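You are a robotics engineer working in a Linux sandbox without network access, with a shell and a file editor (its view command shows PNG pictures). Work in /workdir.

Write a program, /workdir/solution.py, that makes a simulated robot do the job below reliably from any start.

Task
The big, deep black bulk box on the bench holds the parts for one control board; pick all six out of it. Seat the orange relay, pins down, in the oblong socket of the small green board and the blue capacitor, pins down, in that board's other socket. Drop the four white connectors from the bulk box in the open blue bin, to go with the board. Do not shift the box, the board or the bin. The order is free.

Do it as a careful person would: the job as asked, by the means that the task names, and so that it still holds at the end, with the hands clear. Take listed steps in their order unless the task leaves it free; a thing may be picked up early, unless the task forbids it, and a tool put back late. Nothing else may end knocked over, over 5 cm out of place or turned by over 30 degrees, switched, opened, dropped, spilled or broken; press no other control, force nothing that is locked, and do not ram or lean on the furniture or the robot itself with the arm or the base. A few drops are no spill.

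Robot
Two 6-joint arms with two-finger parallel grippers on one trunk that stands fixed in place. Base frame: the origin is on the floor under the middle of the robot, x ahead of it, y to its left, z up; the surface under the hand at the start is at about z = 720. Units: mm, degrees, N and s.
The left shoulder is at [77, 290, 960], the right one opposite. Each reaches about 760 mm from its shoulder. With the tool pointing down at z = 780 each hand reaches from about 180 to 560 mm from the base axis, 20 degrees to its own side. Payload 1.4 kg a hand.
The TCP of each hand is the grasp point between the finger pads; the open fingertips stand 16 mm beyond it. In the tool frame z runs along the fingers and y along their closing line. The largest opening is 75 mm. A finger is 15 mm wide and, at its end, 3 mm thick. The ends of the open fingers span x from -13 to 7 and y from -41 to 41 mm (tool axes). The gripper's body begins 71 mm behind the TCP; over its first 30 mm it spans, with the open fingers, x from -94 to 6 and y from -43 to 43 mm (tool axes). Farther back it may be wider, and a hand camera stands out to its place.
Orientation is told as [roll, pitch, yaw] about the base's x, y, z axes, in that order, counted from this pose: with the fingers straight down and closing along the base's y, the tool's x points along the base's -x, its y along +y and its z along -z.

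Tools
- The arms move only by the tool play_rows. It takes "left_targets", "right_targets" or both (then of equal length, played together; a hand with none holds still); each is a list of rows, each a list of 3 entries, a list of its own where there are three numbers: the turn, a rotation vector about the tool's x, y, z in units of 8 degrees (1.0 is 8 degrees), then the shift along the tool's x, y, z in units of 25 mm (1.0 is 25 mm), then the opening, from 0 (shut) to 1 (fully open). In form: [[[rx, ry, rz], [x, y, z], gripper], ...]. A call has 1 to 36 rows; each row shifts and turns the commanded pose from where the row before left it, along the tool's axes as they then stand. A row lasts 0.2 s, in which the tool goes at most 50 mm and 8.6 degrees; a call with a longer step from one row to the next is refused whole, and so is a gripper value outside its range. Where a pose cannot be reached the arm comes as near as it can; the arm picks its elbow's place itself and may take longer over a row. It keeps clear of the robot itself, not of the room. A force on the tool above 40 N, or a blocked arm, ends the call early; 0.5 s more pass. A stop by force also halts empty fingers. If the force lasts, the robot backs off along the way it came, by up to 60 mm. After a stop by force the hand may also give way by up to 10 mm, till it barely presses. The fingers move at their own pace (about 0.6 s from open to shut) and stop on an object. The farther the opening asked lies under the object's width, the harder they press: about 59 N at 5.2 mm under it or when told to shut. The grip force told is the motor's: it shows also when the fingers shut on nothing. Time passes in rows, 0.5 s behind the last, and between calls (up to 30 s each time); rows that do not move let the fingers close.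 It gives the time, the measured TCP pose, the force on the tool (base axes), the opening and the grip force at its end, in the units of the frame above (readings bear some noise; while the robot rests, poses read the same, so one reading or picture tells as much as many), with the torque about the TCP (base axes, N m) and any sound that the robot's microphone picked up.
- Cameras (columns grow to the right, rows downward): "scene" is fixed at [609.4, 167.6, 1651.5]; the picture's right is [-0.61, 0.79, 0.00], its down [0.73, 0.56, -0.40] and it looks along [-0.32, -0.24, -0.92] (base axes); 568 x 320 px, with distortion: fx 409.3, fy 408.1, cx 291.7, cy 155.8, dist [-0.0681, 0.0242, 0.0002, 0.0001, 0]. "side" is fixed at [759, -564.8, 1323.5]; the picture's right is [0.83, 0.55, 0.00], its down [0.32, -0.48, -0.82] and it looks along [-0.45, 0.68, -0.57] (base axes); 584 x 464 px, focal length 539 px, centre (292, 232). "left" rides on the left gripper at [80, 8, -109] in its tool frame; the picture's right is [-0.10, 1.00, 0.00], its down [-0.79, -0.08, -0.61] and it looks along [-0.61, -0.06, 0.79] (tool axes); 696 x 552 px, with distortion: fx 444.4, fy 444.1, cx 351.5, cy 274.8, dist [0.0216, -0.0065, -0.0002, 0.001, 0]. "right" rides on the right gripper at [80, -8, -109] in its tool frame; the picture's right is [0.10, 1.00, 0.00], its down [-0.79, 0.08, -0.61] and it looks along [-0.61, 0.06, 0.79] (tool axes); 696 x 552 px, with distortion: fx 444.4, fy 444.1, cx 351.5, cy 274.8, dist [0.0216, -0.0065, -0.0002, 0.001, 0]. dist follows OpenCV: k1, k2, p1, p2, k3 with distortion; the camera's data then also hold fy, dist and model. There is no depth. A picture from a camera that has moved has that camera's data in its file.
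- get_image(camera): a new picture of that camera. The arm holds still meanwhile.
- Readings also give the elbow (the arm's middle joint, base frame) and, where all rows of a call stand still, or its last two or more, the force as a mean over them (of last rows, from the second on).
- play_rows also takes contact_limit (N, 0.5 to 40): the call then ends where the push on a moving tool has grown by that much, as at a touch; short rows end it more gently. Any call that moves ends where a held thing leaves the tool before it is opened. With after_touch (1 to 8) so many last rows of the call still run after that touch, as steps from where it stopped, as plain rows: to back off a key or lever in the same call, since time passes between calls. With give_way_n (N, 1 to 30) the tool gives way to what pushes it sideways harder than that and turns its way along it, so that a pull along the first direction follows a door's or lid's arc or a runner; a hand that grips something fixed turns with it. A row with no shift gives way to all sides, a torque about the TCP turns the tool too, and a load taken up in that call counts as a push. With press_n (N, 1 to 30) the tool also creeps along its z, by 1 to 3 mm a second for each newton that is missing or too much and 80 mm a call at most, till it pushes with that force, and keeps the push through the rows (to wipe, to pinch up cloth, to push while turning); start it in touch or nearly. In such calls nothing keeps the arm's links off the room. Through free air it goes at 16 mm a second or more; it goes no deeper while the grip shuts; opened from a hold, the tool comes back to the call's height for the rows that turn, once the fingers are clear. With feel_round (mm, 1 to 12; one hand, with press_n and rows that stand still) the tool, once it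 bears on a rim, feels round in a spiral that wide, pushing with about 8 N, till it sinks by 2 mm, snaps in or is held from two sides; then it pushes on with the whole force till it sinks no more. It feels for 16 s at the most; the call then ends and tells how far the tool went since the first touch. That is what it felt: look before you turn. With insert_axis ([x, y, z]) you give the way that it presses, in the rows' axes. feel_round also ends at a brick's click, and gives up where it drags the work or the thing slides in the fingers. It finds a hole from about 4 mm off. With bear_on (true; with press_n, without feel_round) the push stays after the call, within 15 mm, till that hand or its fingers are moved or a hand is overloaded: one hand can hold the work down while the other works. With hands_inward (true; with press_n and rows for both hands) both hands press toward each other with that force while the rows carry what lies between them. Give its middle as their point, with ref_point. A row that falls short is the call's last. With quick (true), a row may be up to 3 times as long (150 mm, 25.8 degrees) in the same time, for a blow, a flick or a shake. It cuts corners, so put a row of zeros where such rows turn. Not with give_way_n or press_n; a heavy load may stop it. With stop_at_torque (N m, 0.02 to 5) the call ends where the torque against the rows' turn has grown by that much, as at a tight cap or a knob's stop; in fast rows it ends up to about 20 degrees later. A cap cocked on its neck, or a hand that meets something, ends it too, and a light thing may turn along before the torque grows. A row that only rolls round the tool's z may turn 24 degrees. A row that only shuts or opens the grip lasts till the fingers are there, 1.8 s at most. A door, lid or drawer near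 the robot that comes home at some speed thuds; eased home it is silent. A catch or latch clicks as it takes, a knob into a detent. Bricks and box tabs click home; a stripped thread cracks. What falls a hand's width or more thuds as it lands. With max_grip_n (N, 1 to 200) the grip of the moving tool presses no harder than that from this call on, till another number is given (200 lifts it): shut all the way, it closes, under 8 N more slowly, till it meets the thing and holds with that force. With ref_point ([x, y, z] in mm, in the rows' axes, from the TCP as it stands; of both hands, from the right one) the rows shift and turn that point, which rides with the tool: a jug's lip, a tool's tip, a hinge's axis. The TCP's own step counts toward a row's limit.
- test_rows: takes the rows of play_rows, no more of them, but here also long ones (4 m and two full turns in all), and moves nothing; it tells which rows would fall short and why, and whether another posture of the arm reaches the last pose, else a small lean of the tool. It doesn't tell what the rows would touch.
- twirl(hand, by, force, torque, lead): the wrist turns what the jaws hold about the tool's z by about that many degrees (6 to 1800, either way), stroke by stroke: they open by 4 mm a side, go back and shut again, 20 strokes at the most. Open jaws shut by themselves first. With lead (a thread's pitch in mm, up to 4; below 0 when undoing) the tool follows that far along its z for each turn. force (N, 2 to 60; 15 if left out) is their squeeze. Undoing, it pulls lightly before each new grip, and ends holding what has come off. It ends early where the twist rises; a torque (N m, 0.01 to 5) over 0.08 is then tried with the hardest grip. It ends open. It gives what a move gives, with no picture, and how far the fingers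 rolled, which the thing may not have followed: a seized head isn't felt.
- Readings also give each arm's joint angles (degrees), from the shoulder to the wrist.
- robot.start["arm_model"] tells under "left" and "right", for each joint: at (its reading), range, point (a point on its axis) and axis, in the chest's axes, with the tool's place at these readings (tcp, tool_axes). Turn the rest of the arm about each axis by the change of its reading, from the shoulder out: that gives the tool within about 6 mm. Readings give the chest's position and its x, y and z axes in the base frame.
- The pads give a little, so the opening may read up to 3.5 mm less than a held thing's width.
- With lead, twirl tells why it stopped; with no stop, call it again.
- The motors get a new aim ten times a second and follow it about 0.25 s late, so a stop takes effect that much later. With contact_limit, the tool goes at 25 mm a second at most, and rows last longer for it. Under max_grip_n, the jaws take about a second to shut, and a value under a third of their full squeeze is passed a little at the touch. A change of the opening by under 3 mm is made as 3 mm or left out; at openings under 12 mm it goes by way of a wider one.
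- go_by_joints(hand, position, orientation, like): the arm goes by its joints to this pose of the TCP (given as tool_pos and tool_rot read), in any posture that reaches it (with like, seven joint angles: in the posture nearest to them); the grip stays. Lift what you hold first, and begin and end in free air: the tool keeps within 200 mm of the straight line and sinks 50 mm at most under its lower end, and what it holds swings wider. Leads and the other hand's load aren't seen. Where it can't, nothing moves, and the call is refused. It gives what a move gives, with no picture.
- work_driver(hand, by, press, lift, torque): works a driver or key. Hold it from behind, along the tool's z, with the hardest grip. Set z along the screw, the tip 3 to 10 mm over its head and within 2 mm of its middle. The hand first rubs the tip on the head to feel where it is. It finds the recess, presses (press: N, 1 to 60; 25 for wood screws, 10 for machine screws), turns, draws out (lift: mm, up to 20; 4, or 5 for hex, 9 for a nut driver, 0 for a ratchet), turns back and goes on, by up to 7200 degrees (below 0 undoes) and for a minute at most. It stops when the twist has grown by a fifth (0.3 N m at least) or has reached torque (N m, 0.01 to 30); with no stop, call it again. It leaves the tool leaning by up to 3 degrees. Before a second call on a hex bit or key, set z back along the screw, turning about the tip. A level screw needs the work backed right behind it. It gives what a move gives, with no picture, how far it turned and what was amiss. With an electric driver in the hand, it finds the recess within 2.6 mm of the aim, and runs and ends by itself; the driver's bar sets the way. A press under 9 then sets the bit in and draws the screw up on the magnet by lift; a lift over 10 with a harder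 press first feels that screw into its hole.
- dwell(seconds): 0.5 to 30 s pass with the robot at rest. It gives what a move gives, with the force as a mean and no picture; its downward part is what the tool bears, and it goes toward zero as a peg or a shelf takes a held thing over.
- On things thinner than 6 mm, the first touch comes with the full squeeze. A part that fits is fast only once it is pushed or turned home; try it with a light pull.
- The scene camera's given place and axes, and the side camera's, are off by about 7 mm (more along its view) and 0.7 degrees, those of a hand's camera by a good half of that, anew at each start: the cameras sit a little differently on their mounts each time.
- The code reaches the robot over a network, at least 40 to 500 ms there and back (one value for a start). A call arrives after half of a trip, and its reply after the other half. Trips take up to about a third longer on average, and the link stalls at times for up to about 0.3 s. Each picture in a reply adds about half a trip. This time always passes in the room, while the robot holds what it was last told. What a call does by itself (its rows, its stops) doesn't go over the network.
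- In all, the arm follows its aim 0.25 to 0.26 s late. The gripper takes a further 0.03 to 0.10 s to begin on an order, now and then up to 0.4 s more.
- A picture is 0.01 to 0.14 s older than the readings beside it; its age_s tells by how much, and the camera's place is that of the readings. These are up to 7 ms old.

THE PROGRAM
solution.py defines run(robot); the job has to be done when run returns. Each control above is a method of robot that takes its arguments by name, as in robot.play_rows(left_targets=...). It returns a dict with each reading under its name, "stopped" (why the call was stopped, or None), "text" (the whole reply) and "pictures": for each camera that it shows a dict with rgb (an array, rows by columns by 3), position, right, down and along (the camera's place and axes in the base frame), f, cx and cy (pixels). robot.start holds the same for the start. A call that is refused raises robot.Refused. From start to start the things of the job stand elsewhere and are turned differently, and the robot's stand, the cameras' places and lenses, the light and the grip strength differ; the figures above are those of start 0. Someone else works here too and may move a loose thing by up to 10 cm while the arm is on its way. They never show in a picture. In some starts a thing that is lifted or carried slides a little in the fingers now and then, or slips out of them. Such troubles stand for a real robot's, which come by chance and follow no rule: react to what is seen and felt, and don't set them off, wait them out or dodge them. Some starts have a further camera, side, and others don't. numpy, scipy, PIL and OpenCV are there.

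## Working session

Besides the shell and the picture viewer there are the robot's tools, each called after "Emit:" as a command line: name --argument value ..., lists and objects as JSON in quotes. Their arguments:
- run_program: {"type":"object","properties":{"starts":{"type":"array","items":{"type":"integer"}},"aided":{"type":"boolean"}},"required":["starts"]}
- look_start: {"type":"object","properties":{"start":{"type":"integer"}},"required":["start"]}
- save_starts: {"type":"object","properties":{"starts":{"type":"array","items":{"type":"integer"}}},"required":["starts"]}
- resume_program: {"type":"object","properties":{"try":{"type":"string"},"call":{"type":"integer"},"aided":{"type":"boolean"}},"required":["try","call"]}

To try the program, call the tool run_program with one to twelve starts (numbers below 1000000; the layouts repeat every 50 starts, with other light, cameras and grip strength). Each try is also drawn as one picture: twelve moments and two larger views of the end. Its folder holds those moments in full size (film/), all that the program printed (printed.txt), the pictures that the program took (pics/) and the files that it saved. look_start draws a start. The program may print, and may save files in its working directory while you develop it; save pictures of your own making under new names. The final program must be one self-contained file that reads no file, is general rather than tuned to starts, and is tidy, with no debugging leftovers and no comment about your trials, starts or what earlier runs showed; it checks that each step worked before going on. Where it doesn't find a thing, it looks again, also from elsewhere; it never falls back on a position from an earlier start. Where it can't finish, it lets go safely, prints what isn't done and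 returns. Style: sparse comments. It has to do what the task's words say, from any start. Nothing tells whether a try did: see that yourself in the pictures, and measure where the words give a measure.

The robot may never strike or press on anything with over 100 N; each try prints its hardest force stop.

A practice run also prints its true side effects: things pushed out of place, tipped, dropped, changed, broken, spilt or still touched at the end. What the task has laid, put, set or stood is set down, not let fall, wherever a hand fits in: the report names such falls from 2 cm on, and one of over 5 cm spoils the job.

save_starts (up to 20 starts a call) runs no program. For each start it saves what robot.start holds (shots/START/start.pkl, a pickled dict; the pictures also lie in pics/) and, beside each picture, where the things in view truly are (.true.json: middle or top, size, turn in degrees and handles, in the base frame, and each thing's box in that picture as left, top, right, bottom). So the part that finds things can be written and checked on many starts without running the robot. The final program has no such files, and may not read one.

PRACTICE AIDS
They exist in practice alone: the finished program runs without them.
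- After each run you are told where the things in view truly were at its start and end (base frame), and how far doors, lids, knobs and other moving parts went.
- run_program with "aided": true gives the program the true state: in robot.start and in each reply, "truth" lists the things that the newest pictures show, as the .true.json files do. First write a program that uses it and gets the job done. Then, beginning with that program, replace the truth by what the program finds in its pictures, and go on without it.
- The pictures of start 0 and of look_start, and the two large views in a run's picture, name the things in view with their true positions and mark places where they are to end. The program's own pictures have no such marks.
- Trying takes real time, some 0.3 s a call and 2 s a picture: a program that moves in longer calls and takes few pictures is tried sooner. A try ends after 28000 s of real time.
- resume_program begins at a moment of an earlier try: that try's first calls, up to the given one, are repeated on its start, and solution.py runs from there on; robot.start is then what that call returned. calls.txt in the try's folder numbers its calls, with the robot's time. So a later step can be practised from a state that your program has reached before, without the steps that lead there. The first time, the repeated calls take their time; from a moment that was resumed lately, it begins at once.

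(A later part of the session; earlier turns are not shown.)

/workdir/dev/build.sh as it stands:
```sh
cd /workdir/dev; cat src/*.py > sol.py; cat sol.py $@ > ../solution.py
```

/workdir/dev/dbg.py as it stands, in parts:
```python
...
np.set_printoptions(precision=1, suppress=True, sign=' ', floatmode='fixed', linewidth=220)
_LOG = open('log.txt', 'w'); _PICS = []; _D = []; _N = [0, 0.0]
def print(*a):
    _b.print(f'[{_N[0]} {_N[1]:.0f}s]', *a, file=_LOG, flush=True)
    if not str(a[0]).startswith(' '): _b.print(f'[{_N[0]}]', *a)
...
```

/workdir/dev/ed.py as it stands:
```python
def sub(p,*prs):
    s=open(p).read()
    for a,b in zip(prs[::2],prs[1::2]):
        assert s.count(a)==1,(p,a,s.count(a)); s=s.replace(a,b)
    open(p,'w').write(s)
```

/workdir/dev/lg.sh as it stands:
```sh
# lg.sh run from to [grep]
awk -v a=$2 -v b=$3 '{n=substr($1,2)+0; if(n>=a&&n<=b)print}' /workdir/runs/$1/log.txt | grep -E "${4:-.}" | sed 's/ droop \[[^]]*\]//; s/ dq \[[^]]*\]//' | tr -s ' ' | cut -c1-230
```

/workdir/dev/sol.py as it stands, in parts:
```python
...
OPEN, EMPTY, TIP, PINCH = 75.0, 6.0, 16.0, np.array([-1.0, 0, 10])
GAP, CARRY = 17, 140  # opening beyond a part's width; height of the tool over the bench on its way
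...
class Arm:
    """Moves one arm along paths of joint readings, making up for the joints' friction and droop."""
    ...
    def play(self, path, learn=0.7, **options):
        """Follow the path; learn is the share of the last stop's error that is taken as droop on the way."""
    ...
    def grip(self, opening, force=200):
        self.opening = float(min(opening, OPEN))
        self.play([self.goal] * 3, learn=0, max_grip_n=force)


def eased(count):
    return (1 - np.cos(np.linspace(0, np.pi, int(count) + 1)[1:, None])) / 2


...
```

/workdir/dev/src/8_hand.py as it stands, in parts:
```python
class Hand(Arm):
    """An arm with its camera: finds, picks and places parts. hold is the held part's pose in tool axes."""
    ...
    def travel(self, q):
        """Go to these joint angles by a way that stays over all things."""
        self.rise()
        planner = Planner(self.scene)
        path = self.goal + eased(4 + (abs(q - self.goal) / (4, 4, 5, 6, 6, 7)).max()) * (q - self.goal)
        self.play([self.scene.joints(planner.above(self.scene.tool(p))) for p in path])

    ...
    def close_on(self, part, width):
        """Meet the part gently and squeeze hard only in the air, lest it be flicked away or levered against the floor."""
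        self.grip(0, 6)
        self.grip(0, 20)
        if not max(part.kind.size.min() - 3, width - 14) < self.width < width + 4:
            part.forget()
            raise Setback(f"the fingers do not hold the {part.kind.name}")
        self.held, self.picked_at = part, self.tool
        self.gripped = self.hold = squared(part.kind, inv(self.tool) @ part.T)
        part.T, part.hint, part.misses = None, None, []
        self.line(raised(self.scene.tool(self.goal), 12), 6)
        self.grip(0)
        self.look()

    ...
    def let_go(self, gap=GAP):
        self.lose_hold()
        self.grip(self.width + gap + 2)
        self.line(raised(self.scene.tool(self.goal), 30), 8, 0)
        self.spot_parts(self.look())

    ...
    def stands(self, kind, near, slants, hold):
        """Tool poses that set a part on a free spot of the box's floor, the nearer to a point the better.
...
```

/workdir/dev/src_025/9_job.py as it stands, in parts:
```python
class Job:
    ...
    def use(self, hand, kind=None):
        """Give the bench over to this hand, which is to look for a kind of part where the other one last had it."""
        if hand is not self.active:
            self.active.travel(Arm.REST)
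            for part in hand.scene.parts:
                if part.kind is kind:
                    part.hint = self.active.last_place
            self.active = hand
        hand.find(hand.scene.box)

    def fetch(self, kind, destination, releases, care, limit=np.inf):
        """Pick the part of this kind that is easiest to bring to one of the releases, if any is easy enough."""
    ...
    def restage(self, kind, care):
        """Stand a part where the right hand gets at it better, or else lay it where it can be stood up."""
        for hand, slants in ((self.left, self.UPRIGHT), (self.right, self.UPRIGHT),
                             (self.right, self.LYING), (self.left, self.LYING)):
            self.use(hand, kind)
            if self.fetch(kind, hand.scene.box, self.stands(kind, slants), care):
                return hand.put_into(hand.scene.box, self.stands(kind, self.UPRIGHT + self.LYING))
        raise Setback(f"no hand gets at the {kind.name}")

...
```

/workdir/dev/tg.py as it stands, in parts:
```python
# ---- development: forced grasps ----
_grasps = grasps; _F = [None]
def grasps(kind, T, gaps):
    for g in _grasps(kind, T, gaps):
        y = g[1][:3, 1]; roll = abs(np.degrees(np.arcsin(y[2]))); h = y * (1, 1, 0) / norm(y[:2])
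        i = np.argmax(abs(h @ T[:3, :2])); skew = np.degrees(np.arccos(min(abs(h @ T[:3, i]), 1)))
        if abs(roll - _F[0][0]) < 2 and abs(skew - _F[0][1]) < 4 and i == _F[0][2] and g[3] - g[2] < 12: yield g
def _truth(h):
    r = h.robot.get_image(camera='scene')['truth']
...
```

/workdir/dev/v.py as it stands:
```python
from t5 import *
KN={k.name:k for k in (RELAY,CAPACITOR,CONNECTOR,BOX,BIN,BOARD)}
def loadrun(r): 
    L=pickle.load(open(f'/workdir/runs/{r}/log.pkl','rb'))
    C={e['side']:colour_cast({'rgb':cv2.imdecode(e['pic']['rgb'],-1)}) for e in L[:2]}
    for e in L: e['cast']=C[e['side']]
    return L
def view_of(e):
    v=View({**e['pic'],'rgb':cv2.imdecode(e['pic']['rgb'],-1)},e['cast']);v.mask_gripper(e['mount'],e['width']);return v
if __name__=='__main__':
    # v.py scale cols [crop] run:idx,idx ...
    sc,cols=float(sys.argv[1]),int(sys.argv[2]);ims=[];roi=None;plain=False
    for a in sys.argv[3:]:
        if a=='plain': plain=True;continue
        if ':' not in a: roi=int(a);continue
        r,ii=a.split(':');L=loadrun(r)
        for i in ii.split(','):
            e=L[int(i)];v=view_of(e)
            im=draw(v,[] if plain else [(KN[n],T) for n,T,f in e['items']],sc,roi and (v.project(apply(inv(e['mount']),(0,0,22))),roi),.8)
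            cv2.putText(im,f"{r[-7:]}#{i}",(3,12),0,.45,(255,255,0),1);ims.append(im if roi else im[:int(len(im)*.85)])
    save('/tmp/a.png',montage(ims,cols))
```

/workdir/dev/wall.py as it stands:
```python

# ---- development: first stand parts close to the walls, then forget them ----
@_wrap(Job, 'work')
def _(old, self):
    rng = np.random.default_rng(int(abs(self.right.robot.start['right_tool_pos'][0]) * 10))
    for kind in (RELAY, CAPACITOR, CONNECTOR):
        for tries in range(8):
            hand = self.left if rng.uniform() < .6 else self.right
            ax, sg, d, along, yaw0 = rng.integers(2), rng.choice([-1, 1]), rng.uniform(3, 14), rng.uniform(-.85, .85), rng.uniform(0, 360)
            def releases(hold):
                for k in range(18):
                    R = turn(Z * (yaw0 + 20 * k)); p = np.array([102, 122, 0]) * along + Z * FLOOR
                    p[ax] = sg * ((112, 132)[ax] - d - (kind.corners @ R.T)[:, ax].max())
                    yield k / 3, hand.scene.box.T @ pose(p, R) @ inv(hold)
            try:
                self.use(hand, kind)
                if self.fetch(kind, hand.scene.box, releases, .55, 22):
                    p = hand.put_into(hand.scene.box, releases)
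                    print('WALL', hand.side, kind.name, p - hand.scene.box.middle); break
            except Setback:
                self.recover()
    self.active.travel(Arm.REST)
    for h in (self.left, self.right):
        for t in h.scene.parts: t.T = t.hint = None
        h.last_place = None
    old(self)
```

Emit:
run_program --starts '[1,12,46]' --aided true

```text
start 1: the program ran to its end; ended at 635 s after 367 calls; force stops 1, the hardest at 40 N; side effects: none; picture: runs/036_start1/film.png
truly, at the start (base frame, mm): orange relay middle [360.0, 55.0, 736.0], turned -90.0 degrees; green board relay socket top [375.0, -125.0, 728.0], turned -15.0 degrees; blue capacitor middle [420.0, 55.0, 738.0], turned -90.0 degrees; green board capacitor socket top [433.0, -141.0, 728.0], turned -15.0 degrees; white connector middle [420.0, 150.0, 732.0], turned -70.0 degrees; blue parts bin middle [595.0, -40.0, 745.0], turned -90.0 degrees; white connector middle [425.0, 110.0, 732.0], turned -20.0 degrees; white connector middle [365.0, 150.0, 732.0], turned -90.0 degrees; white connector middle [360.0, 110.0, 732.0], turned -45.0 degrees; green control board middle [406.0, -146.0, 727.0], turned -15.0 degrees; black bulk box middle [380.0, 110.0, 762.0], turned 0.0 degrees; sponge middle [580.0, -210.0, 736.0]; board brush middle [560.0, 130.0, 736.0], turned 0.0 degrees; parts scale tare button middle [554.0, 235.0, 739.0], slid to -0.0 (shut 0.0, open 2.0); flux remover spray button middle [670.0, 135.0, 862.0], slid to -0.0 (shut 0.0, open 3.0); job card middle [400.0, 450.0, 720.0], turned -90.0 degrees
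truly, at the end (base frame, mm): orange relay middle [361.0, 55.0, 736.0], turned -90.0 degrees; green board relay socket top [375.0, -125.0, 728.0], turned -15.0 degrees; blue capacitor middle [421.0, 55.0, 738.0], turned -90.0 degrees; green board capacitor socket top [433.0, -141.0, 728.0], turned -15.0 degrees; white connector middle [416.0, 140.0, 731.0], turned -148.0 degrees; blue parts bin middle [595.0, -40.0, 745.0], turned -90.0 degrees; white connector middle [404.0, 157.0, 732.0], turned 52.0 degrees; white connector middle [428.0, 126.0, 732.0], turned 108.0 degrees; white connector middle [354.0, 158.0, 732.0], turned -48.0 degrees; black bulk box middle [381.0, 110.0, 762.0], turned 0.0 degrees; board brush middle [560.0, 130.0, 736.0], turned 0.0 degrees; green control board middle [406.0, -146.0, 727.0], turned -15.0 degrees; parts scale tare button middle [554.0, 235.0, 739.0], slid to -0.0 (shut 0.0, open 2.0); blue wiping cloth middle [482.0, -592.0, 801.0], its own corners [[359.0, -466.0, 801.0], [355.0, -705.0, 802.0], [596.0, -712.0, 801.0], [601.0, -473.0, 801.0]], 100% lying open; flux remover spray button middle [670.0, 135.0, 862.0], slid to -0.0 (shut 0.0, open 3.0); flux remover can middle [670.0, 135.0, 785.0], turned -90.0 degrees
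truly, parts that move: parts scale tare button slides from 0 (shut) to 2 (open) mm: -0 at the start, -0 to -0 on the way, -0 at the end; flux remover spray button slides from 0 (shut) to 3 (open) mm: -0 at the start, -0 to -0 on the way, -0 at the end; top cabinet drawer slides from 0 (shut) to 420 (open) mm: 0 at the start, 0 to 0 on the way, 0 at the end
[32] OK (24, 0, 1) l con up1 w14 gap11 roll24 lean0 [-1.3 -0.6  0.1] 14.5 0 380 110 0
[63] OK (24, 0, 0) r con up1 w18 gap11 roll-24 lean16 [ 0.3  0.3  1.3] 17.8 0 380 110 0
[91] OK (0, 36, 0) r con up1 w23 gap11 roll0 lean16 [-0.3 -0.1  0.3] 21.4 0 380 109 0
[118] OK (0, 36, 1) r con up1 w22 gap11 roll0 lean34 [-0.1  1.9 -2.1] 20.8 0 380 109 0
[147] OK (18, 18, 0) l con up1 w21 gap11 roll-18 lean-0 [ 0.1  0.7  0.6] 17.2 0 380 109 0
[159] REPLY stopped in row 3 (left hand): the held thing left the tool; the commanded pose is now the measured one []
[159] Setback: stopped in row 3 (left hand): the held thing left the tool; the commanded pose is now the measured one
[163] FAIL (24, 18, 1) l con up1 w19 gap11 roll-24 lean-0 [-0.7 -0.2  0.4] 14.2 tilts [ 0  0  0  0] box [ 380  109    0]
[190] OK (12, 36, 0) l con up1 w23 gap11 roll-12 lean0 [-0.0 -0.1  0.8] 21.8 0 380 109 0
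[218] OK (12, 36, 1) r con up1 w22 gap11 roll12 lean8 [ 0.3 -0.4 -0.1] 13.5 0 380 109 0
[246] OK (24, 0, 1) l con up1 w14 gap11 roll-24 lean-0 [ 0.2  1.0  0.5] 13.5 0 380 109 0
[261] REPLY stopped in row 4 (left hand): the force on the tool passed its limit at 40 N (the readings are from after the stop); the commanded pose is now the measured one []
[261] Setback: stopped in row 4 (left hand): the force on the tool passed its limit at 40 N (the readings are from after the stop); the commanded pose is now the measured one
[275] FAIL (24, 0, 0) l con up1 w18 gap11 roll-24 lean0 [ 0.8  0.5 -0.2] 17.5 tilts [ 0  0  0  0] box [ 380  109    0]
[301] OK (0, 36, 0) l con up1 w23 gap11 roll-0 lean-0 [-0.2 -0.7  0.8] 21.4 0 380 109 0
[329] OK (0, 36, 1) l con up1 w22 gap11 roll0 lean0 [-2.2 -0.0 -1.0] 20.5 0 380 109 0
[343] Setback: the fingers do not hold the connector
[347] FAIL (24, 18, 0) r con up1 w21 gap11 roll-24 lean8 [-0.4 -1.1  0.8] 0.0 tilts [ 0  0  0  0] box [ 381  110    0]
[363] REPLY stopped in row 2 (left hand): the held thing left the tool; the commanded pose is now the measured one []
[363] Setback: stopped in row 2 (left hand): the held thing left the tool; the commanded pose is now the measured one
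[367] FAIL (18, 36, 1) l con up1 w22 gap11 roll-18 lean-0 [-0.6  0.4  0.8] 0.0 tilts [ 90   0   0   0] box [ 381  110    0]
[367] real 1011 cpu 65 sim 635 pics 132

start 12: the program ran to its end; ended at 716 s after 414 calls; force stops 0; side effects: none; picture: runs/036_start12/film.png
truly, at the start (base frame, mm): orange relay middle [360.0, 55.0, 736.0], turned -90.0 degrees; green board relay socket top [322.0, -170.0, 728.0], turned 39.0 degrees; blue capacitor middle [420.0, 55.0, 738.0], turned -90.0 degrees; green board capacitor socket top [369.0, -132.0, 728.0], turned 39.0 degrees; white connector middle [420.0, 150.0, 732.0], turned -70.0 degrees; blue parts bin middle [595.0, -40.0, 745.0], turned -90.0 degrees; white connector middle [425.0, 110.0, 732.0], turned -20.0 degrees; white connector middle [365.0, 150.0, 732.0], turned -90.0 degrees; white connector middle [360.0, 110.0, 732.0], turned -45.0 degrees; black bulk box middle [380.0, 110.0, 762.0], turned 0.0 degrees; green control board middle [357.0, -157.0, 727.0], turned 39.0 degrees; board brush middle [560.0, 130.0, 736.0], turned 0.0 degrees; parts scale tare button middle [554.0, 235.0, 739.0], slid to -0.0 (shut 0.0, open 2.0); sponge middle [580.0, -210.0, 736.0]; flux remover spray button middle [670.0, 135.0, 862.0], slid to -0.0 (shut 0.0, open 3.0); flux remover can middle [670.0, 135.0, 785.0], turned -90.0 degrees
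truly, at the end (base frame, mm): orange relay middle [358.0, 53.0, 736.0], turned -86.0 degrees; green board relay socket top [322.0, -170.0, 728.0], turned 39.0 degrees; blue capacitor middle [420.0, 55.0, 738.0], turned -90.0 degrees; green board capacitor socket top [369.0, -132.0, 728.0], turned 39.0 degrees; white connector middle [327.0, 83.0, 732.0], turned 59.0 degrees; blue parts bin middle [595.0, -40.0, 745.0], turned -90.0 degrees; white connector middle [371.0, 75.0, 732.0], turned -130.0 degrees; white connector middle [325.0, 134.0, 732.0], turned 179.0 degrees; white connector middle [324.0, 42.0, 732.0], turned -40.0 degrees; black bulk box middle [380.0, 110.0, 762.0], turned 0.0 degrees; board brush middle [560.0, 130.0, 736.0], turned 0.0 degrees; green control board middle [357.0, -157.0, 727.0], turned 39.0 degrees; parts scale tare button middle [554.0, 235.0, 739.0], slid to -0.0 (shut 0.0, open 2.0); flux remover spray button middle [670.0, 135.0, 862.0], slid to -0.0 (shut 0.0, open 3.0); flux remover can middle [670.0, 135.0, 785.0], turned -90.0 degrees; blue wiping cloth middle [482.0, -592.0, 801.0], its own corners [[359.0, -466.0, 801.0], [355.0, -705.0, 802.0], [596.0, -712.0, 801.0], [601.0, -473.0, 801.0]], 100% lying open
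truly, parts that move: parts scale tare button slides from 0 (shut) to 2 (open) mm: -0 at the start, -0 to -0 on the way, -0 at the end; flux remover spray button slides from 0 (shut) to 3 (open) mm: -0 at the start, -0 to -0 on the way, -0 at the end; top cabinet drawer slides from 0 (shut) to 420 (open) mm: 0 at the start, 0 to 0 on the way, 0 at the end
[33] OK (24, 0, 1) r con up1 w14 gap11 roll-24 lean8 [ 0.6  0.3  1.5] 14.4 0 380 110 0
[66] OK (24, 0, 0) r con up1 w18 gap11 roll24 lean8 [-0.8 -1.5  0.5] 17.1 0 380 110 0
[97] OK (0, 36, 0) l con up1 w23 gap11 roll-0 lean-0 [ 0.0  0.1  0.7] 21.7 0 380 110 0
[126] OK (0, 36, 1) r con up1 w22 gap11 roll-0 lean8 [ 0.8 -1.3 -0.1] 13.7 0 380 110 0
[159] OK (18, 18, 0) r con up1 w22 gap11 roll-18 lean8 [-1.1 -1.8  0.1] 17.5 0 380 110 0
[191] OK (24, 18, 1) r con up1 w19 gap11 roll-24 lean-0 [-2.1 -0.4  0.2] 14.4 0 380 110 0
[220] OK (12, 36, 0) l con up1 w23 gap11 roll-12 lean0 [ 0.7  0.8 -0.4] 21.3 0 380 110 0
[248] OK (12, 36, 1) r con up1 w22 gap11 roll-12 lean8 [-0.4 -0.2 -0.4] 13.7 0 380 110 0
[280] OK (24, 0, 1) r con up1 w14 gap11 roll24 lean8 [-1.5 -0.5 -0.3] 13.7 0 380 110 0
[309] OK (24, 0, 0) l con up1 w18 gap11 roll-24 lean-0 [-0.8  0.2 -0.4] 17.1 0 380 110 0
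[342] OK (0, 36, 0) r con up1 w23 gap11 roll0 lean8 [-2.5 -0.9 -0.7] 21.7 0 380 110 0
[370] OK (0, 36, 1) r con up1 w22 gap11 roll-0 lean16 [ 0.6 -1.2  0.1] 13.7 0 380 110 0
[397] OK (24, 18, 0) r con up1 w22 gap11 roll24 lean16 [-0.2  0.5  0.7] 17.1 0 380 110 0
[410] REPLY stopped in row 4 (left hand): the held thing left the tool; the commanded pose is now the measured one []
[410] Setback: stopped in row 4 (left hand): the held thing left the tool; the commanded pose is now the measured one
[414] FAIL (18, 36, 1) l con up1 w22 gap11 roll-18 lean0 [-1.1  0.4  0.4] 15.6 tilts [ 0  0  0  0] box [ 380  110    0]
[414] real 1206 cpu 81 sim 715 pics 150

start 46: the program ran to its end; ended at 640 s after 388 calls; force stops 0; side effects: none; picture: runs/036_start46/film.png
truly, at the start (base frame, mm): orange relay middle [310.0, 55.0, 736.0], turned -90.0 degrees; green board relay socket top [295.0, -236.0, 728.0], turned -177.0 degrees; blue capacitor middle [370.0, 55.0, 738.0], turned -90.0 degrees; green board capacitor socket top [236.0, -239.0, 728.0], turned -177.0 degrees; white connector middle [370.0, 150.0, 732.0], turned -70.0 degrees; blue parts bin middle [545.0, -40.0, 745.0], turned -90.0 degrees; white connector middle [375.0, 110.0, 732.0], turned -20.0 degrees; white connector middle [315.0, 150.0, 732.0], turned -90.0 degrees; white connector middle [310.0, 110.0, 732.0], turned -45.0 degrees; green control board middle [260.0, -226.0, 727.0], turned -177.0 degrees; black bulk box middle [330.0, 110.0, 762.0], turned 0.0 degrees; sponge middle [530.0, -210.0, 736.0]; board brush middle [510.0, 130.0, 736.0], turned 0.0 degrees; parts scale tare button middle [504.0, 235.0, 739.0], slid to -0.0 (shut 0.0, open 2.0); flux remover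 spray button middle [620.0, 135.0, 862.0], slid to -0.0 (shut 0.0, open 3.0); flux remover can middle [620.0, 135.0, 785.0], turned -90.0 degrees
truly, at the end (base frame, mm): orange relay middle [312.0, 54.0, 736.0], turned -90.0 degrees; green board relay socket top [295.0, -236.0, 728.0], turned -177.0 degrees; blue capacitor middle [372.0, 54.0, 738.0], turned -90.0 degrees; green board capacitor socket top [236.0, -239.0, 728.0], turned -177.0 degrees; white connector middle [324.0, 85.0, 732.0], turned -40.0 degrees; blue parts bin middle [545.0, -40.0, 745.0], turned -90.0 degrees; white connector middle [239.0, 30.0, 732.0], turned -93.0 degrees; white connector middle [278.0, 43.0, 732.0], turned -1.0 degrees; white connector middle [275.0, 90.0, 732.0], turned -150.0 degrees; black bulk box middle [332.0, 109.0, 762.0], turned 0.0 degrees; board brush middle [510.0, 130.0, 736.0], turned 0.0 degrees; green control board middle [260.0, -226.0, 727.0], turned -177.0 degrees; blue wiping cloth middle [432.0, -592.0, 801.0], its own corners [[309.0, -466.0, 801.0], [305.0, -705.0, 802.0], [546.0, -712.0, 801.0], [551.0, -473.0, 801.0]], 100% lying open; parts scale tare button middle [504.0, 235.0, 739.0], slid to -0.0 (shut 0.0, open 2.0); sponge middle [530.0, -210.0, 736.0]; flux remover spray button middle [620.0, 135.0, 862.0], slid to -0.0 (shut 0.0, open 3.0)
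truly, parts that move: parts scale tare button slides from 0 (shut) to 2 (open) mm: -0 at the start, -0 to -0 on the way, -0 at the end; flux remover spray button slides from 0 (shut) to 3 (open) mm: -0 at the start, -0 to -0 on the way, -0 at the end; top cabinet drawer slides from 0 (shut) to 420 (open) mm: 0 at the start, 0 to 0 on the way, 0 at the end
[34] OK (24, 0, 1) l con up1 w14 gap11 roll-24 lean8 [-1.1 -0.4 -0.8] 13.6 0 330 110 0
[67] OK (24, 0, 0) l con up1 w18 gap11 roll24 lean0 [-0.5 -0.6  0.4] 18.6 0 330 110 0
[100] OK (0, 36, 0) l con up1 w23 gap11 roll0 lean-0 [-0.7  0.9  0.2] 21.5 0 330 110 0
[133] OK (0, 36, 1) l con up1 w22 gap11 roll-0 lean0 [-1.9  1.3  0.2] 20.6 0 331 110 0
[164] OK (18, 18, 0) r con up1 w21 gap11 roll-18 lean-0 [-0.7  0.7 -0.6] 17.5 0 331 110 0
[191] OK (24, 18, 1) r con up1 w19 gap11 roll24 lean8 [-1.5 -0.2 -0.4] 14.5 0 331 110 0
[220] OK (12, 36, 0) l con up1 w23 gap11 roll-12 lean-0 [-1.1  0.4  0.8] 22.2 0 331 110 0
[239] Setback: the fingers do not hold the connector
[243] FAIL (12, 36, 1) r con up1 w22 gap11 roll12 lean0 [-0.9  0.1  0.5] 0.0 tilts [ 0  0  0  0] box [ 332  109    0]
[245] noplan (24, 0, 1)
[273] OK (24, 0, 0) l con up1 w18 gap11 roll-24 lean0 [-0.9  2.3 -0.1] 18.6 0 332 109 0
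[301] OK (0, 36, 0) l con up1 w23 gap11 roll-0 lean0 [-2.1  1.2  0.9] 21.6 0 332 109 0
[329] OK (0, 36, 1) l con up1 w22 gap11 roll0 lean-10 [ 0.7  1.8  0.3] 20.6 0 332 109 0
[357] OK (24, 18, 0) l con up1 w21 gap11 roll-24 lean-0 [-1.0  2.4  0.6] 18.4 0 332 109 0
[385] Setback: the fingers miss the connector
[388] FAIL (18, 36, 1) l con up1 w22 gap11 roll-18 lean-0 None 33.0 tilts [ 0  0  0  0] box [ 332  109    0]
[388] real 1036 cpu 64 sim 639 pics 141
```

```bash
cd /workdir/dev; bash lg.sh 036_start1 254 263 'move|Set|closed' | cut -c1-130; echo; bash lg.sh 036_start1 154 160 'move|Set|closed' | cut -c1-130; echo; bash lg.sh 036_start12 405 411 'move|Set|closed' | cut -c1-130; echo; bash lg.sh 036_start46 362 386 'move|Set|pick' | cut -c1-130; python v.py 2 4 90 036_start1:$(bash lg.sh 036_start1 254 263 look | grep -o 'look#[0-9]*' | cut -c6- | paste -sd,)
```

```text
[254 443s] move l 6 err [ 0.4 0.3 -0.6] F [-0.6, -0.4, 2.0]
[256 446s] move l 7 err [-0.6 0.0 -0.2] F [1.2, 0.4, 1.2]
[257 448s] move l 7 err [-0.6 -0.2 -0.1] F [-1.2, 0.5, 4.6]
[259 451s] move l 3 err [ 1.1 -2.0 0.2] F [0.3, 0.0, 3.5]
[260 452s] move l 3 err [ 1.2 -2.4 0.5] F [-1.3, 1.1, 4.6]
[261 453s] Setback: stopped in row 4 (left hand): the force on the tool passed its limit at 40 N (the readings are from after the 
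[261 453s] closed l con up1 w18 gap11 roll-24 lean0 miss [ 0.8 0.5 -0.2] width 17.5
[262 456s] move l 11 err [-0.8 -0.3 -1.5] F [-1.0, -0.4, -2.4]

[155 275s] move l 6 err [-0.8 -0.2 -1.5] F [-0.1, 0.7, 2.7]
[157 278s] move l 7 err [-1.3 -1.0 -0.0] F [0.3, 0.6, 1.5]
[159 281s] Setback: stopped in row 3 (left hand): the held thing left the tool; the commanded pose is now the measured one
[159 281s] closed l con up1 w19 gap11 roll-24 lean-0 miss [-0.7 -0.2 0.4] width 14.2
[160 282s] move l 3 err [-0.2 -0.5 0.1] F [-0.5, 0.1, 0.1]

[406 705s] move l 6 err [ 0.7 0.1 -0.8] F [0.4, 0.6, 2.0]
[408 708s] move l 7 err [ 0.4 0.4 1.0] F [-0.8, -0.2, 1.9]
[410 711s] Setback: stopped in row 4 (left hand): the held thing left the tool; the commanded pose is now the measured one
[410 711s] closed l con up1 w22 gap11 roll-18 lean0 miss [-1.1 0.4 0.4] width 15.6
[411 712s] move l 3 err [ 0.3 0.1 0.1] F [0.2, 0.0, -0.5]

[363 606s] move l 8 err [-4.7 5.2 0.8] F [1.4, -1.7, 1.3]
[365 608s] move l 6 err [-1.8 1.4 2.0] F [0.3, -0.3, 1.5]
[367 611s] move l 7 err [-0.8 1.1 0.3] F [1.2, 0.4, 1.7]
[368 613s] move l 7 err [-1.3 1.2 7.7] F [0.4, -0.6, 1.2]
[370 615s] move l 5 err [ 5.3 -3.7 4.7] F [1.0, 0.0, -2.4]
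[372 618s] move l 7 err [-1.9 1.3 -0.6] F [-0.1, 1.3, 1.2]
[373 620s] move l 7 err [-1.7 1.1 6.4] F [-0.3, 0.4, 1.8]
[375 622s] move l 5 err [ 5.3 -4.1 4.7] F [-0.1, 0.8, -2.4]
[377 625s] move l 7 err [-1.1 2.8 -0.7] F [0.7, 1.9, 2.0]
[378 627s] move l 7 err [-2.4 1.7 8.1] F [0.3, 1.1, 1.9]
[380 629s] move l 5 err [ 5.7 -4.7 4.6] F [0.2, -0.8, -2.3]
[382 632s] move l 7 err [-1.6 2.4 -0.6] F [1.6, -0.7, 1.1]
[383 634s] move l 7 err [-2.6 2.8 7.6] F [0.6, 0.7, 1.6]
[385 637s] move l 5 err [ 6.9 -4.9 4.1] F [1.2, 1.6, -2.3]
[385 637s] Setback: the fingers miss the connector
[386 639s] move l 10 err [13.9 -8.6 -1.3] F [-0.2, -0.3, -2.2]
```

View /tmp/a.png

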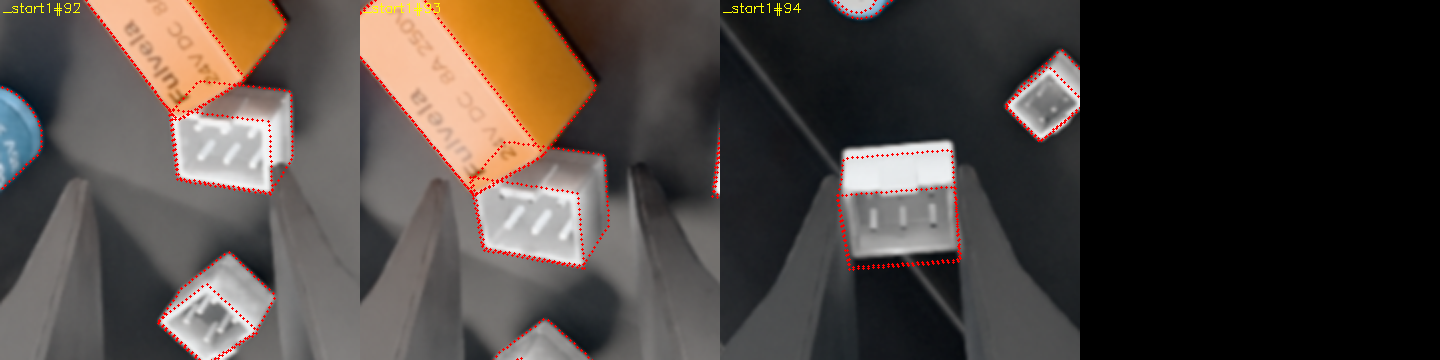

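```bash
cd /workdir/dev; python - <<'EOF'
from ed import sub
sub('src/8_hand.py','''        self.grip(0, 6)
        self.grip(0, 20)
''','''        for force in (6, 20):
            with contextlib.suppress(Setback):  # a part that turns square may lose touch for a moment
                self.grip(0, force)
''')
sub('src/9_job.py','self.stands(kind, slants), care):','self.stands(kind, slants), care, 18 / care ** 5):')
sub('wall.py','''rng.uniform(3, 14), rng.uniform(-.85, .85), rng.uniform(0, 360)
''','''rng.uniform(3, 12), rng.uniform(-.85, .85), rng.uniform(0, 360)
            if tries < 5 and rng.uniform() < .75: ax, sg = 0, 1
''','''                if self.fetch(kind, hand.scene.box, releases, .55, 22):
''','''                globals()['GAP'] = 8; Hand.let_go.__defaults__ = (5,)
                if self.fetch(kind, hand.scene.box, releases, .7, 26):
''','''    self.active.travel(Arm.REST)
''','''    globals()['GAP'] = 17; Hand.let_go.__defaults__ = (17,)
    self.active.travel(Arm.REST)
    r = self.right.robot.get_image(camera='scene').get('truth', [])
    print('BOX', [t['centre'] for t in r if t['name'] == 'black bulk box'])
''','''# ---- development: first''','''_grasps = grasps
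def grasps(kind, T, gaps):
    if GAP == 17: yield from _grasps(kind, T, gaps)
    else:
        for c, *g in _grasps(kind, T, (17,)):
            if abs(g[1] - kind.size[:2]).min() < .1: yield (c + 4.5) / 2, *g
# ---- development: first''')
EOF
cat > res.py <<'EOF'


# ---- development: resume with fresh pictures ----
_run2 = run
def run(robot):
    s = dict(robot.start); s['pictures'] = {}
    for side in ('right', 'left'):
        a = Arm(robot, side); a.opening = OPEN
        a.play(a.q + eased(12) * (np.array([30., 13, 94, 73, 90, 30]) - a.q))
    for side in ('right', 'left'):
        r = robot.get_image(camera=side); s['pictures'][side] = r['pictures'][side]
    r = robot.dwell(seconds=0.5); s.update({k: v for k, v in r.items() if k.startswith(('left', 'right'))})
    class P:
        start = s
        def __getattr__(self, n): return getattr(robot, n)
    _run2(P())
EOF
bash build.sh dbg.py res.py
```

```text
(no output)
```

Emit:
resume_program --try "026_start48" --call 247

```text
start 48: the program crashed; ended at 499 s after 1 calls; force stops 0; side effects: none; picture: runs/037_start48/film.png
truly, at the start (base frame, mm): orange relay middle [410.0, 105.0, 736.0], turned -90.0 degrees; green board relay socket top [374.0, -100.0, 728.0], turned 38.0 degrees; blue capacitor middle [470.0, 105.0, 738.0], turned -90.0 degrees; green board capacitor socket top [421.0, -63.0, 728.0], turned 38.0 degrees; white connector middle [470.0, 200.0, 732.0], turned -70.0 degrees; blue parts bin middle [645.0, 10.0, 745.0], turned -90.0 degrees; white connector middle [475.0, 160.0, 732.0], turned -20.0 degrees; white connector middle [415.0, 200.0, 732.0], turned -90.0 degrees; white connector middle [410.0, 160.0, 732.0], turned -45.0 degrees; green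 control board middle [409.0, -88.0, 727.0], turned 38.0 degrees; black bulk box middle [430.0, 160.0, 762.0], turned 0.0 degrees; parts scale tare button middle [604.0, 285.0, 739.0], slid to -0.0 (shut 0.0, open 2.0); board brush middle [610.0, 180.0, 736.0], turned 0.0 degrees; job card middle [450.0, 500.0, 720.0], turned -90.0 degrees; flux remover spray button middle [720.0, 185.0, 862.0], slid to -0.0 (shut 0.0, open 3.0); sponge middle [630.0, -160.0, 736.0]
truly, at the end (base frame, mm): orange relay middle [373.0, -100.0, 740.0], turned -142.0 degrees; green board relay socket top [374.0, -100.0, 728.0], turned 38.0 degrees; blue capacitor middle [420.0, -64.0, 742.0], turned -169.0 degrees; green board capacitor socket top [421.0, -63.0, 728.0], turned 38.0 degrees; white connector middle [692.0, -12.0, 732.0], turned 79.0 degrees; blue parts bin middle [645.0, 10.0, 745.0], turned -90.0 degrees; white connector middle [517.0, 106.0, 732.0], turned -18.0 degrees; white connector middle [660.0, -32.0, 732.0], turned 27.0 degrees; white connector middle [654.0, -65.0, 732.0], turned 82.0 degrees; green control board middle [409.0, -88.0, 727.0], turned 38.0 degrees; black bulk box middle [430.0, 160.0, 762.0], turned 0.0 degrees; job card middle [450.0, 500.0, 720.0], turned -90.0 degrees; parts scale tare button middle [604.0, 285.0, 739.0], slid to -0.0 (shut 0.0, open 2.0); board brush middle [610.0, 180.0, 736.0], turned 0.0 degrees; sponge middle [630.0, -160.0, 736.0]; blue ink pad middle [450.0, 650.0, 726.0], turned -90.0 degrees
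truly, parts that move: parts scale tare button slides from 0 (shut) to 2 (open) mm: -0 at the start, -0 to -0 on the way, -0 at the end; flux remover spray button slides from 0 (shut) to 3 (open) mm: -0 at the start, -0 to -0 on the way, -0 at the end; top cabinet drawer slides from 0 (shut) to 420 (open) mm: 0 at the start, 0 to 0 on the way, 0 at the end; print button slides from 0 (shut) to 3 (open) mm: -0 at the start, -0 to -0 on the way, -0 at the end; label printer switch turns from 0 (shut) to 60 (open) degrees: 0 at the start, 0 to 0 on the way, 0 at the end
Traceback (most recent call last):
  File "solution.py", line 1442, in run
    a.play(a.q + eased(12) * (np.array([30., 13, 94, 73, 90, 30]) - a.q))
    ~~~~~~^^^^^^^^^^^^^^^^^^^^^^^^^^^^^^^^^^^^^^^^^^^^^^^^^^^^^^^^^^^^^^^
  File "solution.py", line 1365, in <lambda>
    old = getattr(cls, name); setattr(cls, name, lambda self, *a, **k: f(old, self, *a, **k))
                                                                       ~^^^^^^^^^^^^^^^^^^^^
  File "solution.py", line 1391, in _
    print('      move', self.side[0], len(path), 'err', (self.chain.forward(self.q) - self.chain.forward(self.goal))[:3, 3], 'dq', (self.q - self.goal) * 10, 'droop', self.droop, 'F', _N[2])
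                                                                                                                                                                                        ~~^^^
IndexError: list index out of range
```

Emit:
resume_program --try "026_start48" --call 283

```text
start 48: the program crashed; ended at 578 s after 1 calls; force stops 0; side effects: none; picture: runs/038_start48/film.png
truly, at the start (base frame, mm): orange relay middle [410.0, 105.0, 736.0], turned -90.0 degrees; green board relay socket top [374.0, -100.0, 728.0], turned 38.0 degrees; blue capacitor middle [470.0, 105.0, 738.0], turned -90.0 degrees; green board capacitor socket top [421.0, -63.0, 728.0], turned 38.0 degrees; white connector middle [470.0, 200.0, 732.0], turned -70.0 degrees; blue parts bin middle [645.0, 10.0, 745.0], turned -90.0 degrees; white connector middle [475.0, 160.0, 732.0], turned -20.0 degrees; white connector middle [415.0, 200.0, 732.0], turned -90.0 degrees; white connector middle [410.0, 160.0, 732.0], turned -45.0 degrees; green control board middle [409.0, -88.0, 727.0], turned 38.0 degrees; black bulk box middle [430.0, 160.0, 762.0], turned 0.0 degrees; parts scale tare button middle [604.0, 285.0, 739.0], slid to -0.0 (shut 0.0, open 2.0); board brush middle [610.0, 180.0, 736.0], turned 0.0 degrees; job card middle [450.0, 500.0, 720.0], turned -90.0 degrees; flux remover spray button middle [720.0, 185.0, 862.0], slid to -0.0 (shut 0.0, open 3.0); sponge middle [630.0, -160.0, 736.0]
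truly, at the end (base frame, mm): orange relay middle [373.0, -100.0, 740.0], turned -142.0 degrees; green board relay socket top [374.0, -100.0, 728.0], turned 38.0 degrees; blue capacitor middle [420.0, -64.0, 742.0], turned -169.0 degrees; green board capacitor socket top [421.0, -63.0, 728.0], turned 38.0 degrees; white connector middle [692.0, -12.0, 732.0], turned 79.0 degrees; blue parts bin middle [645.0, 10.0, 745.0], turned -90.0 degrees; white connector middle [529.0, 117.0, 732.0], turned -35.0 degrees; white connector middle [660.0, -32.0, 732.0], turned 27.0 degrees; white connector middle [654.0, -65.0, 732.0], turned 82.0 degrees; green control board middle [409.0, -88.0, 727.0], turned 38.0 degrees; black bulk box middle [432.0, 161.0, 762.0], turned 0.0 degrees; job card middle [450.0, 500.0, 720.0], turned -90.0 degrees; parts scale tare button middle [604.0, 285.0, 739.0], slid to -0.0 (shut 0.0, open 2.0); board brush middle [610.0, 180.0, 736.0], turned 0.0 degrees; sponge middle [630.0, -160.0, 736.0]; blue ink pad middle [450.0, 650.0, 726.0], turned -90.0 degrees
truly, parts that move: parts scale tare button slides from 0 (shut) to 2 (open) mm: -0 at the start, -0 to -0 on the way, -0 at the end; flux remover spray button slides from 0 (shut) to 3 (open) mm: -0 at the start, -0 to -0 on the way, -0 at the end; label printer switch turns from 0 (shut) to 60 (open) degrees: 0 at the start, 0 to 0 on the way, 0 at the end; top cabinet drawer slides from 0 (shut) to 420 (open) mm: 0 at the start, 0 to 0 on the way, 0 at the end
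Traceback (most recent call last):
  File "solution.py", line 1442, in run
    a.play(a.q + eased(12) * (np.array([30., 13, 94, 73, 90, 30]) - a.q))
    ~~~~~~^^^^^^^^^^^^^^^^^^^^^^^^^^^^^^^^^^^^^^^^^^^^^^^^^^^^^^^^^^^^^^^
  File "solution.py", line 1365, in <lambda>
    old = getattr(cls, name); setattr(cls, name, lambda self, *a, **k: f(old, self, *a, **k))
                                                                       ~^^^^^^^^^^^^^^^^^^^^
  File "solution.py", line 1391, in _
    print('      move', self.side[0], len(path), 'err', (self.chain.forward(self.q) - self.chain.forward(self.goal))[:3, 3], 'dq', (self.q - self.goal) * 10, 'droop', self.droop, 'F', _N[2])
                                                                                                                                                                                        ~~^^^
IndexError: list index out of range
```

```bash
cd /workdir/dev; sed -i 's/_N = \[0, 0.0\]/_N = [0, 0.0, 0]/' dbg.py; bash build.sh dbg.py res.py
```

```text
(no output)
```

Emit:
resume_program --try "026_start48" --call 247

```text
start 48: the program ran to its end; ended at 861 s after 139 calls; force stops 0; side effects: none; picture: runs/039_start48/film.png
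truly, at the start (base frame, mm): orange relay middle [410.0, 105.0, 736.0], turned -90.0 degrees; green board relay socket top [374.0, -100.0, 728.0], turned 38.0 degrees; blue capacitor middle [470.0, 105.0, 738.0], turned -90.0 degrees; green board capacitor socket top [421.0, -63.0, 728.0], turned 38.0 degrees; white connector middle [470.0, 200.0, 732.0], turned -70.0 degrees; blue parts bin middle [645.0, 10.0, 745.0], turned -90.0 degrees; white connector middle [475.0, 160.0, 732.0], turned -20.0 degrees; white connector middle [415.0, 200.0, 732.0], turned -90.0 degrees; white connector middle [410.0, 160.0, 732.0], turned -45.0 degrees; green control board middle [409.0, -88.0, 727.0], turned 38.0 degrees; black bulk box middle [430.0, 160.0, 762.0], turned 0.0 degrees; parts scale tare button middle [604.0, 285.0, 739.0], slid to -0.0 (shut 0.0, open 2.0); board brush middle [610.0, 180.0, 736.0], turned 0.0 degrees; job card middle [450.0, 500.0, 720.0], turned -90.0 degrees; flux remover spray button middle [720.0, 185.0, 862.0], slid to -0.0 (shut 0.0, open 3.0); sponge middle [630.0, -160.0, 736.0]
truly, at the end (base frame, mm): orange relay middle [373.0, -100.0, 740.0], turned -142.0 degrees; green board relay socket top [374.0, -100.0, 728.0], turned 38.0 degrees; blue capacitor middle [420.0, -64.0, 742.0], turned -169.0 degrees; green board capacitor socket top [421.0, -63.0, 728.0], turned 38.0 degrees; white connector middle [692.0, -12.0, 732.0], turned 79.0 degrees; blue parts bin middle [645.0, 10.0, 745.0], turned -90.0 degrees; white connector middle [673.0, 16.0, 733.0], turned -2.0 degrees; white connector middle [660.0, -32.0, 732.0], turned 27.0 degrees; white connector middle [654.0, -65.0, 732.0], turned 82.0 degrees; black bulk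 box middle [430.0, 160.0, 762.0], turned 0.0 degrees; job card middle [450.0, 500.0, 720.0], turned -90.0 degrees; blue wiping cloth middle [532.0, -542.0, 801.0], its own corners [[409.0, -416.0, 801.0], [405.0, -655.0, 802.0], [646.0, -662.0, 801.0], [651.0, -423.0, 801.0]], 100% lying open; parts scale tare button middle [604.0, 285.0, 739.0], slid to -0.0 (shut 0.0, open 2.0); green control board middle [409.0, -88.0, 727.0], turned 38.0 degrees; board brush middle [610.0, 180.0, 736.0], turned 0.0 degrees; top cabinet drawer middle [524.0, -540.0, 670.0], slid to 0.0 (shut 0.0, open 420.0)
truly, parts that move: parts scale tare button slides from 0 (shut) to 2 (open) mm: -0 at the start, -0 to -0 on the way, -0 at the end; flux remover spray button slides from 0 (shut) to 3 (open) mm: -0 at the start, -0 to -0 on the way, -0 at the end; top cabinet drawer slides from 0 (shut) to 420 (open) mm: 0 at the start, 0 to 0 on the way, 0 at the end; print button slides from 0 (shut) to 3 (open) mm: -0 at the start, -0 to -0 on the way, -0 at the end; label printer switch turns from 0 (shut) to 60 (open) degrees: 0 at the start, 0 to 0 on the way, 0 at the end
[43] Setback: no hand gets at the connector
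[126] Setback: no connector is to be found
[133] review 4 2
[134] real 338 cpu 37 sim 861 pics 53
```

Emit:
resume_program --try "026_start48" --call 283

```text
start 48: the program ran to its end; ended at 884 s after 126 calls; force stops 0; side effects: none; picture: runs/040_start48/film.png
truly, at the start (base frame, mm): orange relay middle [410.0, 105.0, 736.0], turned -90.0 degrees; green board relay socket top [374.0, -100.0, 728.0], turned 38.0 degrees; blue capacitor middle [470.0, 105.0, 738.0], turned -90.0 degrees; green board capacitor socket top [421.0, -63.0, 728.0], turned 38.0 degrees; white connector middle [470.0, 200.0, 732.0], turned -70.0 degrees; blue parts bin middle [645.0, 10.0, 745.0], turned -90.0 degrees; white connector middle [475.0, 160.0, 732.0], turned -20.0 degrees; white connector middle [415.0, 200.0, 732.0], turned -90.0 degrees; white connector middle [410.0, 160.0, 732.0], turned -45.0 degrees; green control board middle [409.0, -88.0, 727.0], turned 38.0 degrees; black bulk box middle [430.0, 160.0, 762.0], turned 0.0 degrees; parts scale tare button middle [604.0, 285.0, 739.0], slid to -0.0 (shut 0.0, open 2.0); board brush middle [610.0, 180.0, 736.0], turned 0.0 degrees; job card middle [450.0, 500.0, 720.0], turned -90.0 degrees; flux remover spray button middle [720.0, 185.0, 862.0], slid to -0.0 (shut 0.0, open 3.0); sponge middle [630.0, -160.0, 736.0]
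truly, at the end (base frame, mm): orange relay middle [373.0, -100.0, 740.0], turned -142.0 degrees; green board relay socket top [374.0, -100.0, 728.0], turned 38.0 degrees; blue capacitor middle [420.0, -64.0, 742.0], turned -169.0 degrees; green board capacitor socket top [421.0, -63.0, 728.0], turned 38.0 degrees; white connector middle [692.0, -12.0, 732.0], turned 79.0 degrees; blue parts bin middle [645.0, 10.0, 745.0], turned -90.0 degrees; white connector middle [644.0, 29.0, 731.0], turned 86.0 degrees; white connector middle [660.0, -32.0, 732.0], turned 27.0 degrees; white connector middle [654.0, -65.0, 732.0], turned 82.0 degrees; black bulk box middle [432.0, 161.0, 762.0], turned 0.0 degrees; job card middle [450.0, 500.0, 720.0], turned -90.0 degrees; blue wiping cloth middle [532.0, -542.0, 801.0], its own corners [[409.0, -416.0, 801.0], [405.0, -655.0, 802.0], [646.0, -662.0, 801.0], [651.0, -423.0, 801.0]], 100% lying open; parts scale tare button middle [604.0, 285.0, 739.0], slid to -0.0 (shut 0.0, open 2.0); green control board middle [409.0, -88.0, 727.0], turned 38.0 degrees; board brush middle [610.0, 180.0, 736.0], turned 0.0 degrees; top cabinet drawer middle [524.0, -540.0, 670.0], slid to 0.0 (shut 0.0, open 420.0)
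truly, parts that move: parts scale tare button slides from 0 (shut) to 2 (open) mm: -0 at the start, -0 to -0 on the way, -0 at the end; flux remover spray button slides from 0 (shut) to 3 (open) mm: -0 at the start, -0 to -0 on the way, -0 at the end; top cabinet drawer slides from 0 (shut) to 420 (open) mm: 0 at the start, 0 to 0 on the way, 0 at the end; print button slides from 0 (shut) to 3 (open) mm: -0 at the start, -0 to -0 on the way, -0 at the end; label printer switch turns from 0 (shut) to 60 (open) degrees: 0 at the start, 0 to 0 on the way, 0 at the end
[32] Setback: no hand gets at the connector
[113] Setback: no connector is to be found
[120] review 4 2
[121] real 293 cpu 33 sim 884 pics 48
```

```bash
cd /workdir/dev; cp -r src src_040; cat build.sh; bash build.sh; wc /workdir/solution.py; wc src/*
```

```text
cd /workdir/dev; cat src/*.py > sol.py; cat sol.py $@ > ../solution.py
 1353  8379 67321 /workdir/solution.py
   61   194  1397 src/1_geo.py
   77   610  4175 src/2_kinds.py
  256  1867 13927 src/3_vis.py
   45   322  2263 src/4_chain.py
  238  1506 11864 src/5_scene.py
   66   299  2869 src/6_arm.py
  126  1007  7072 src/7_plan.py
  345  2005 17657 src/8_hand.py
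  139   569  6097 src/9_job.py
 1353  8379 67321 total
```

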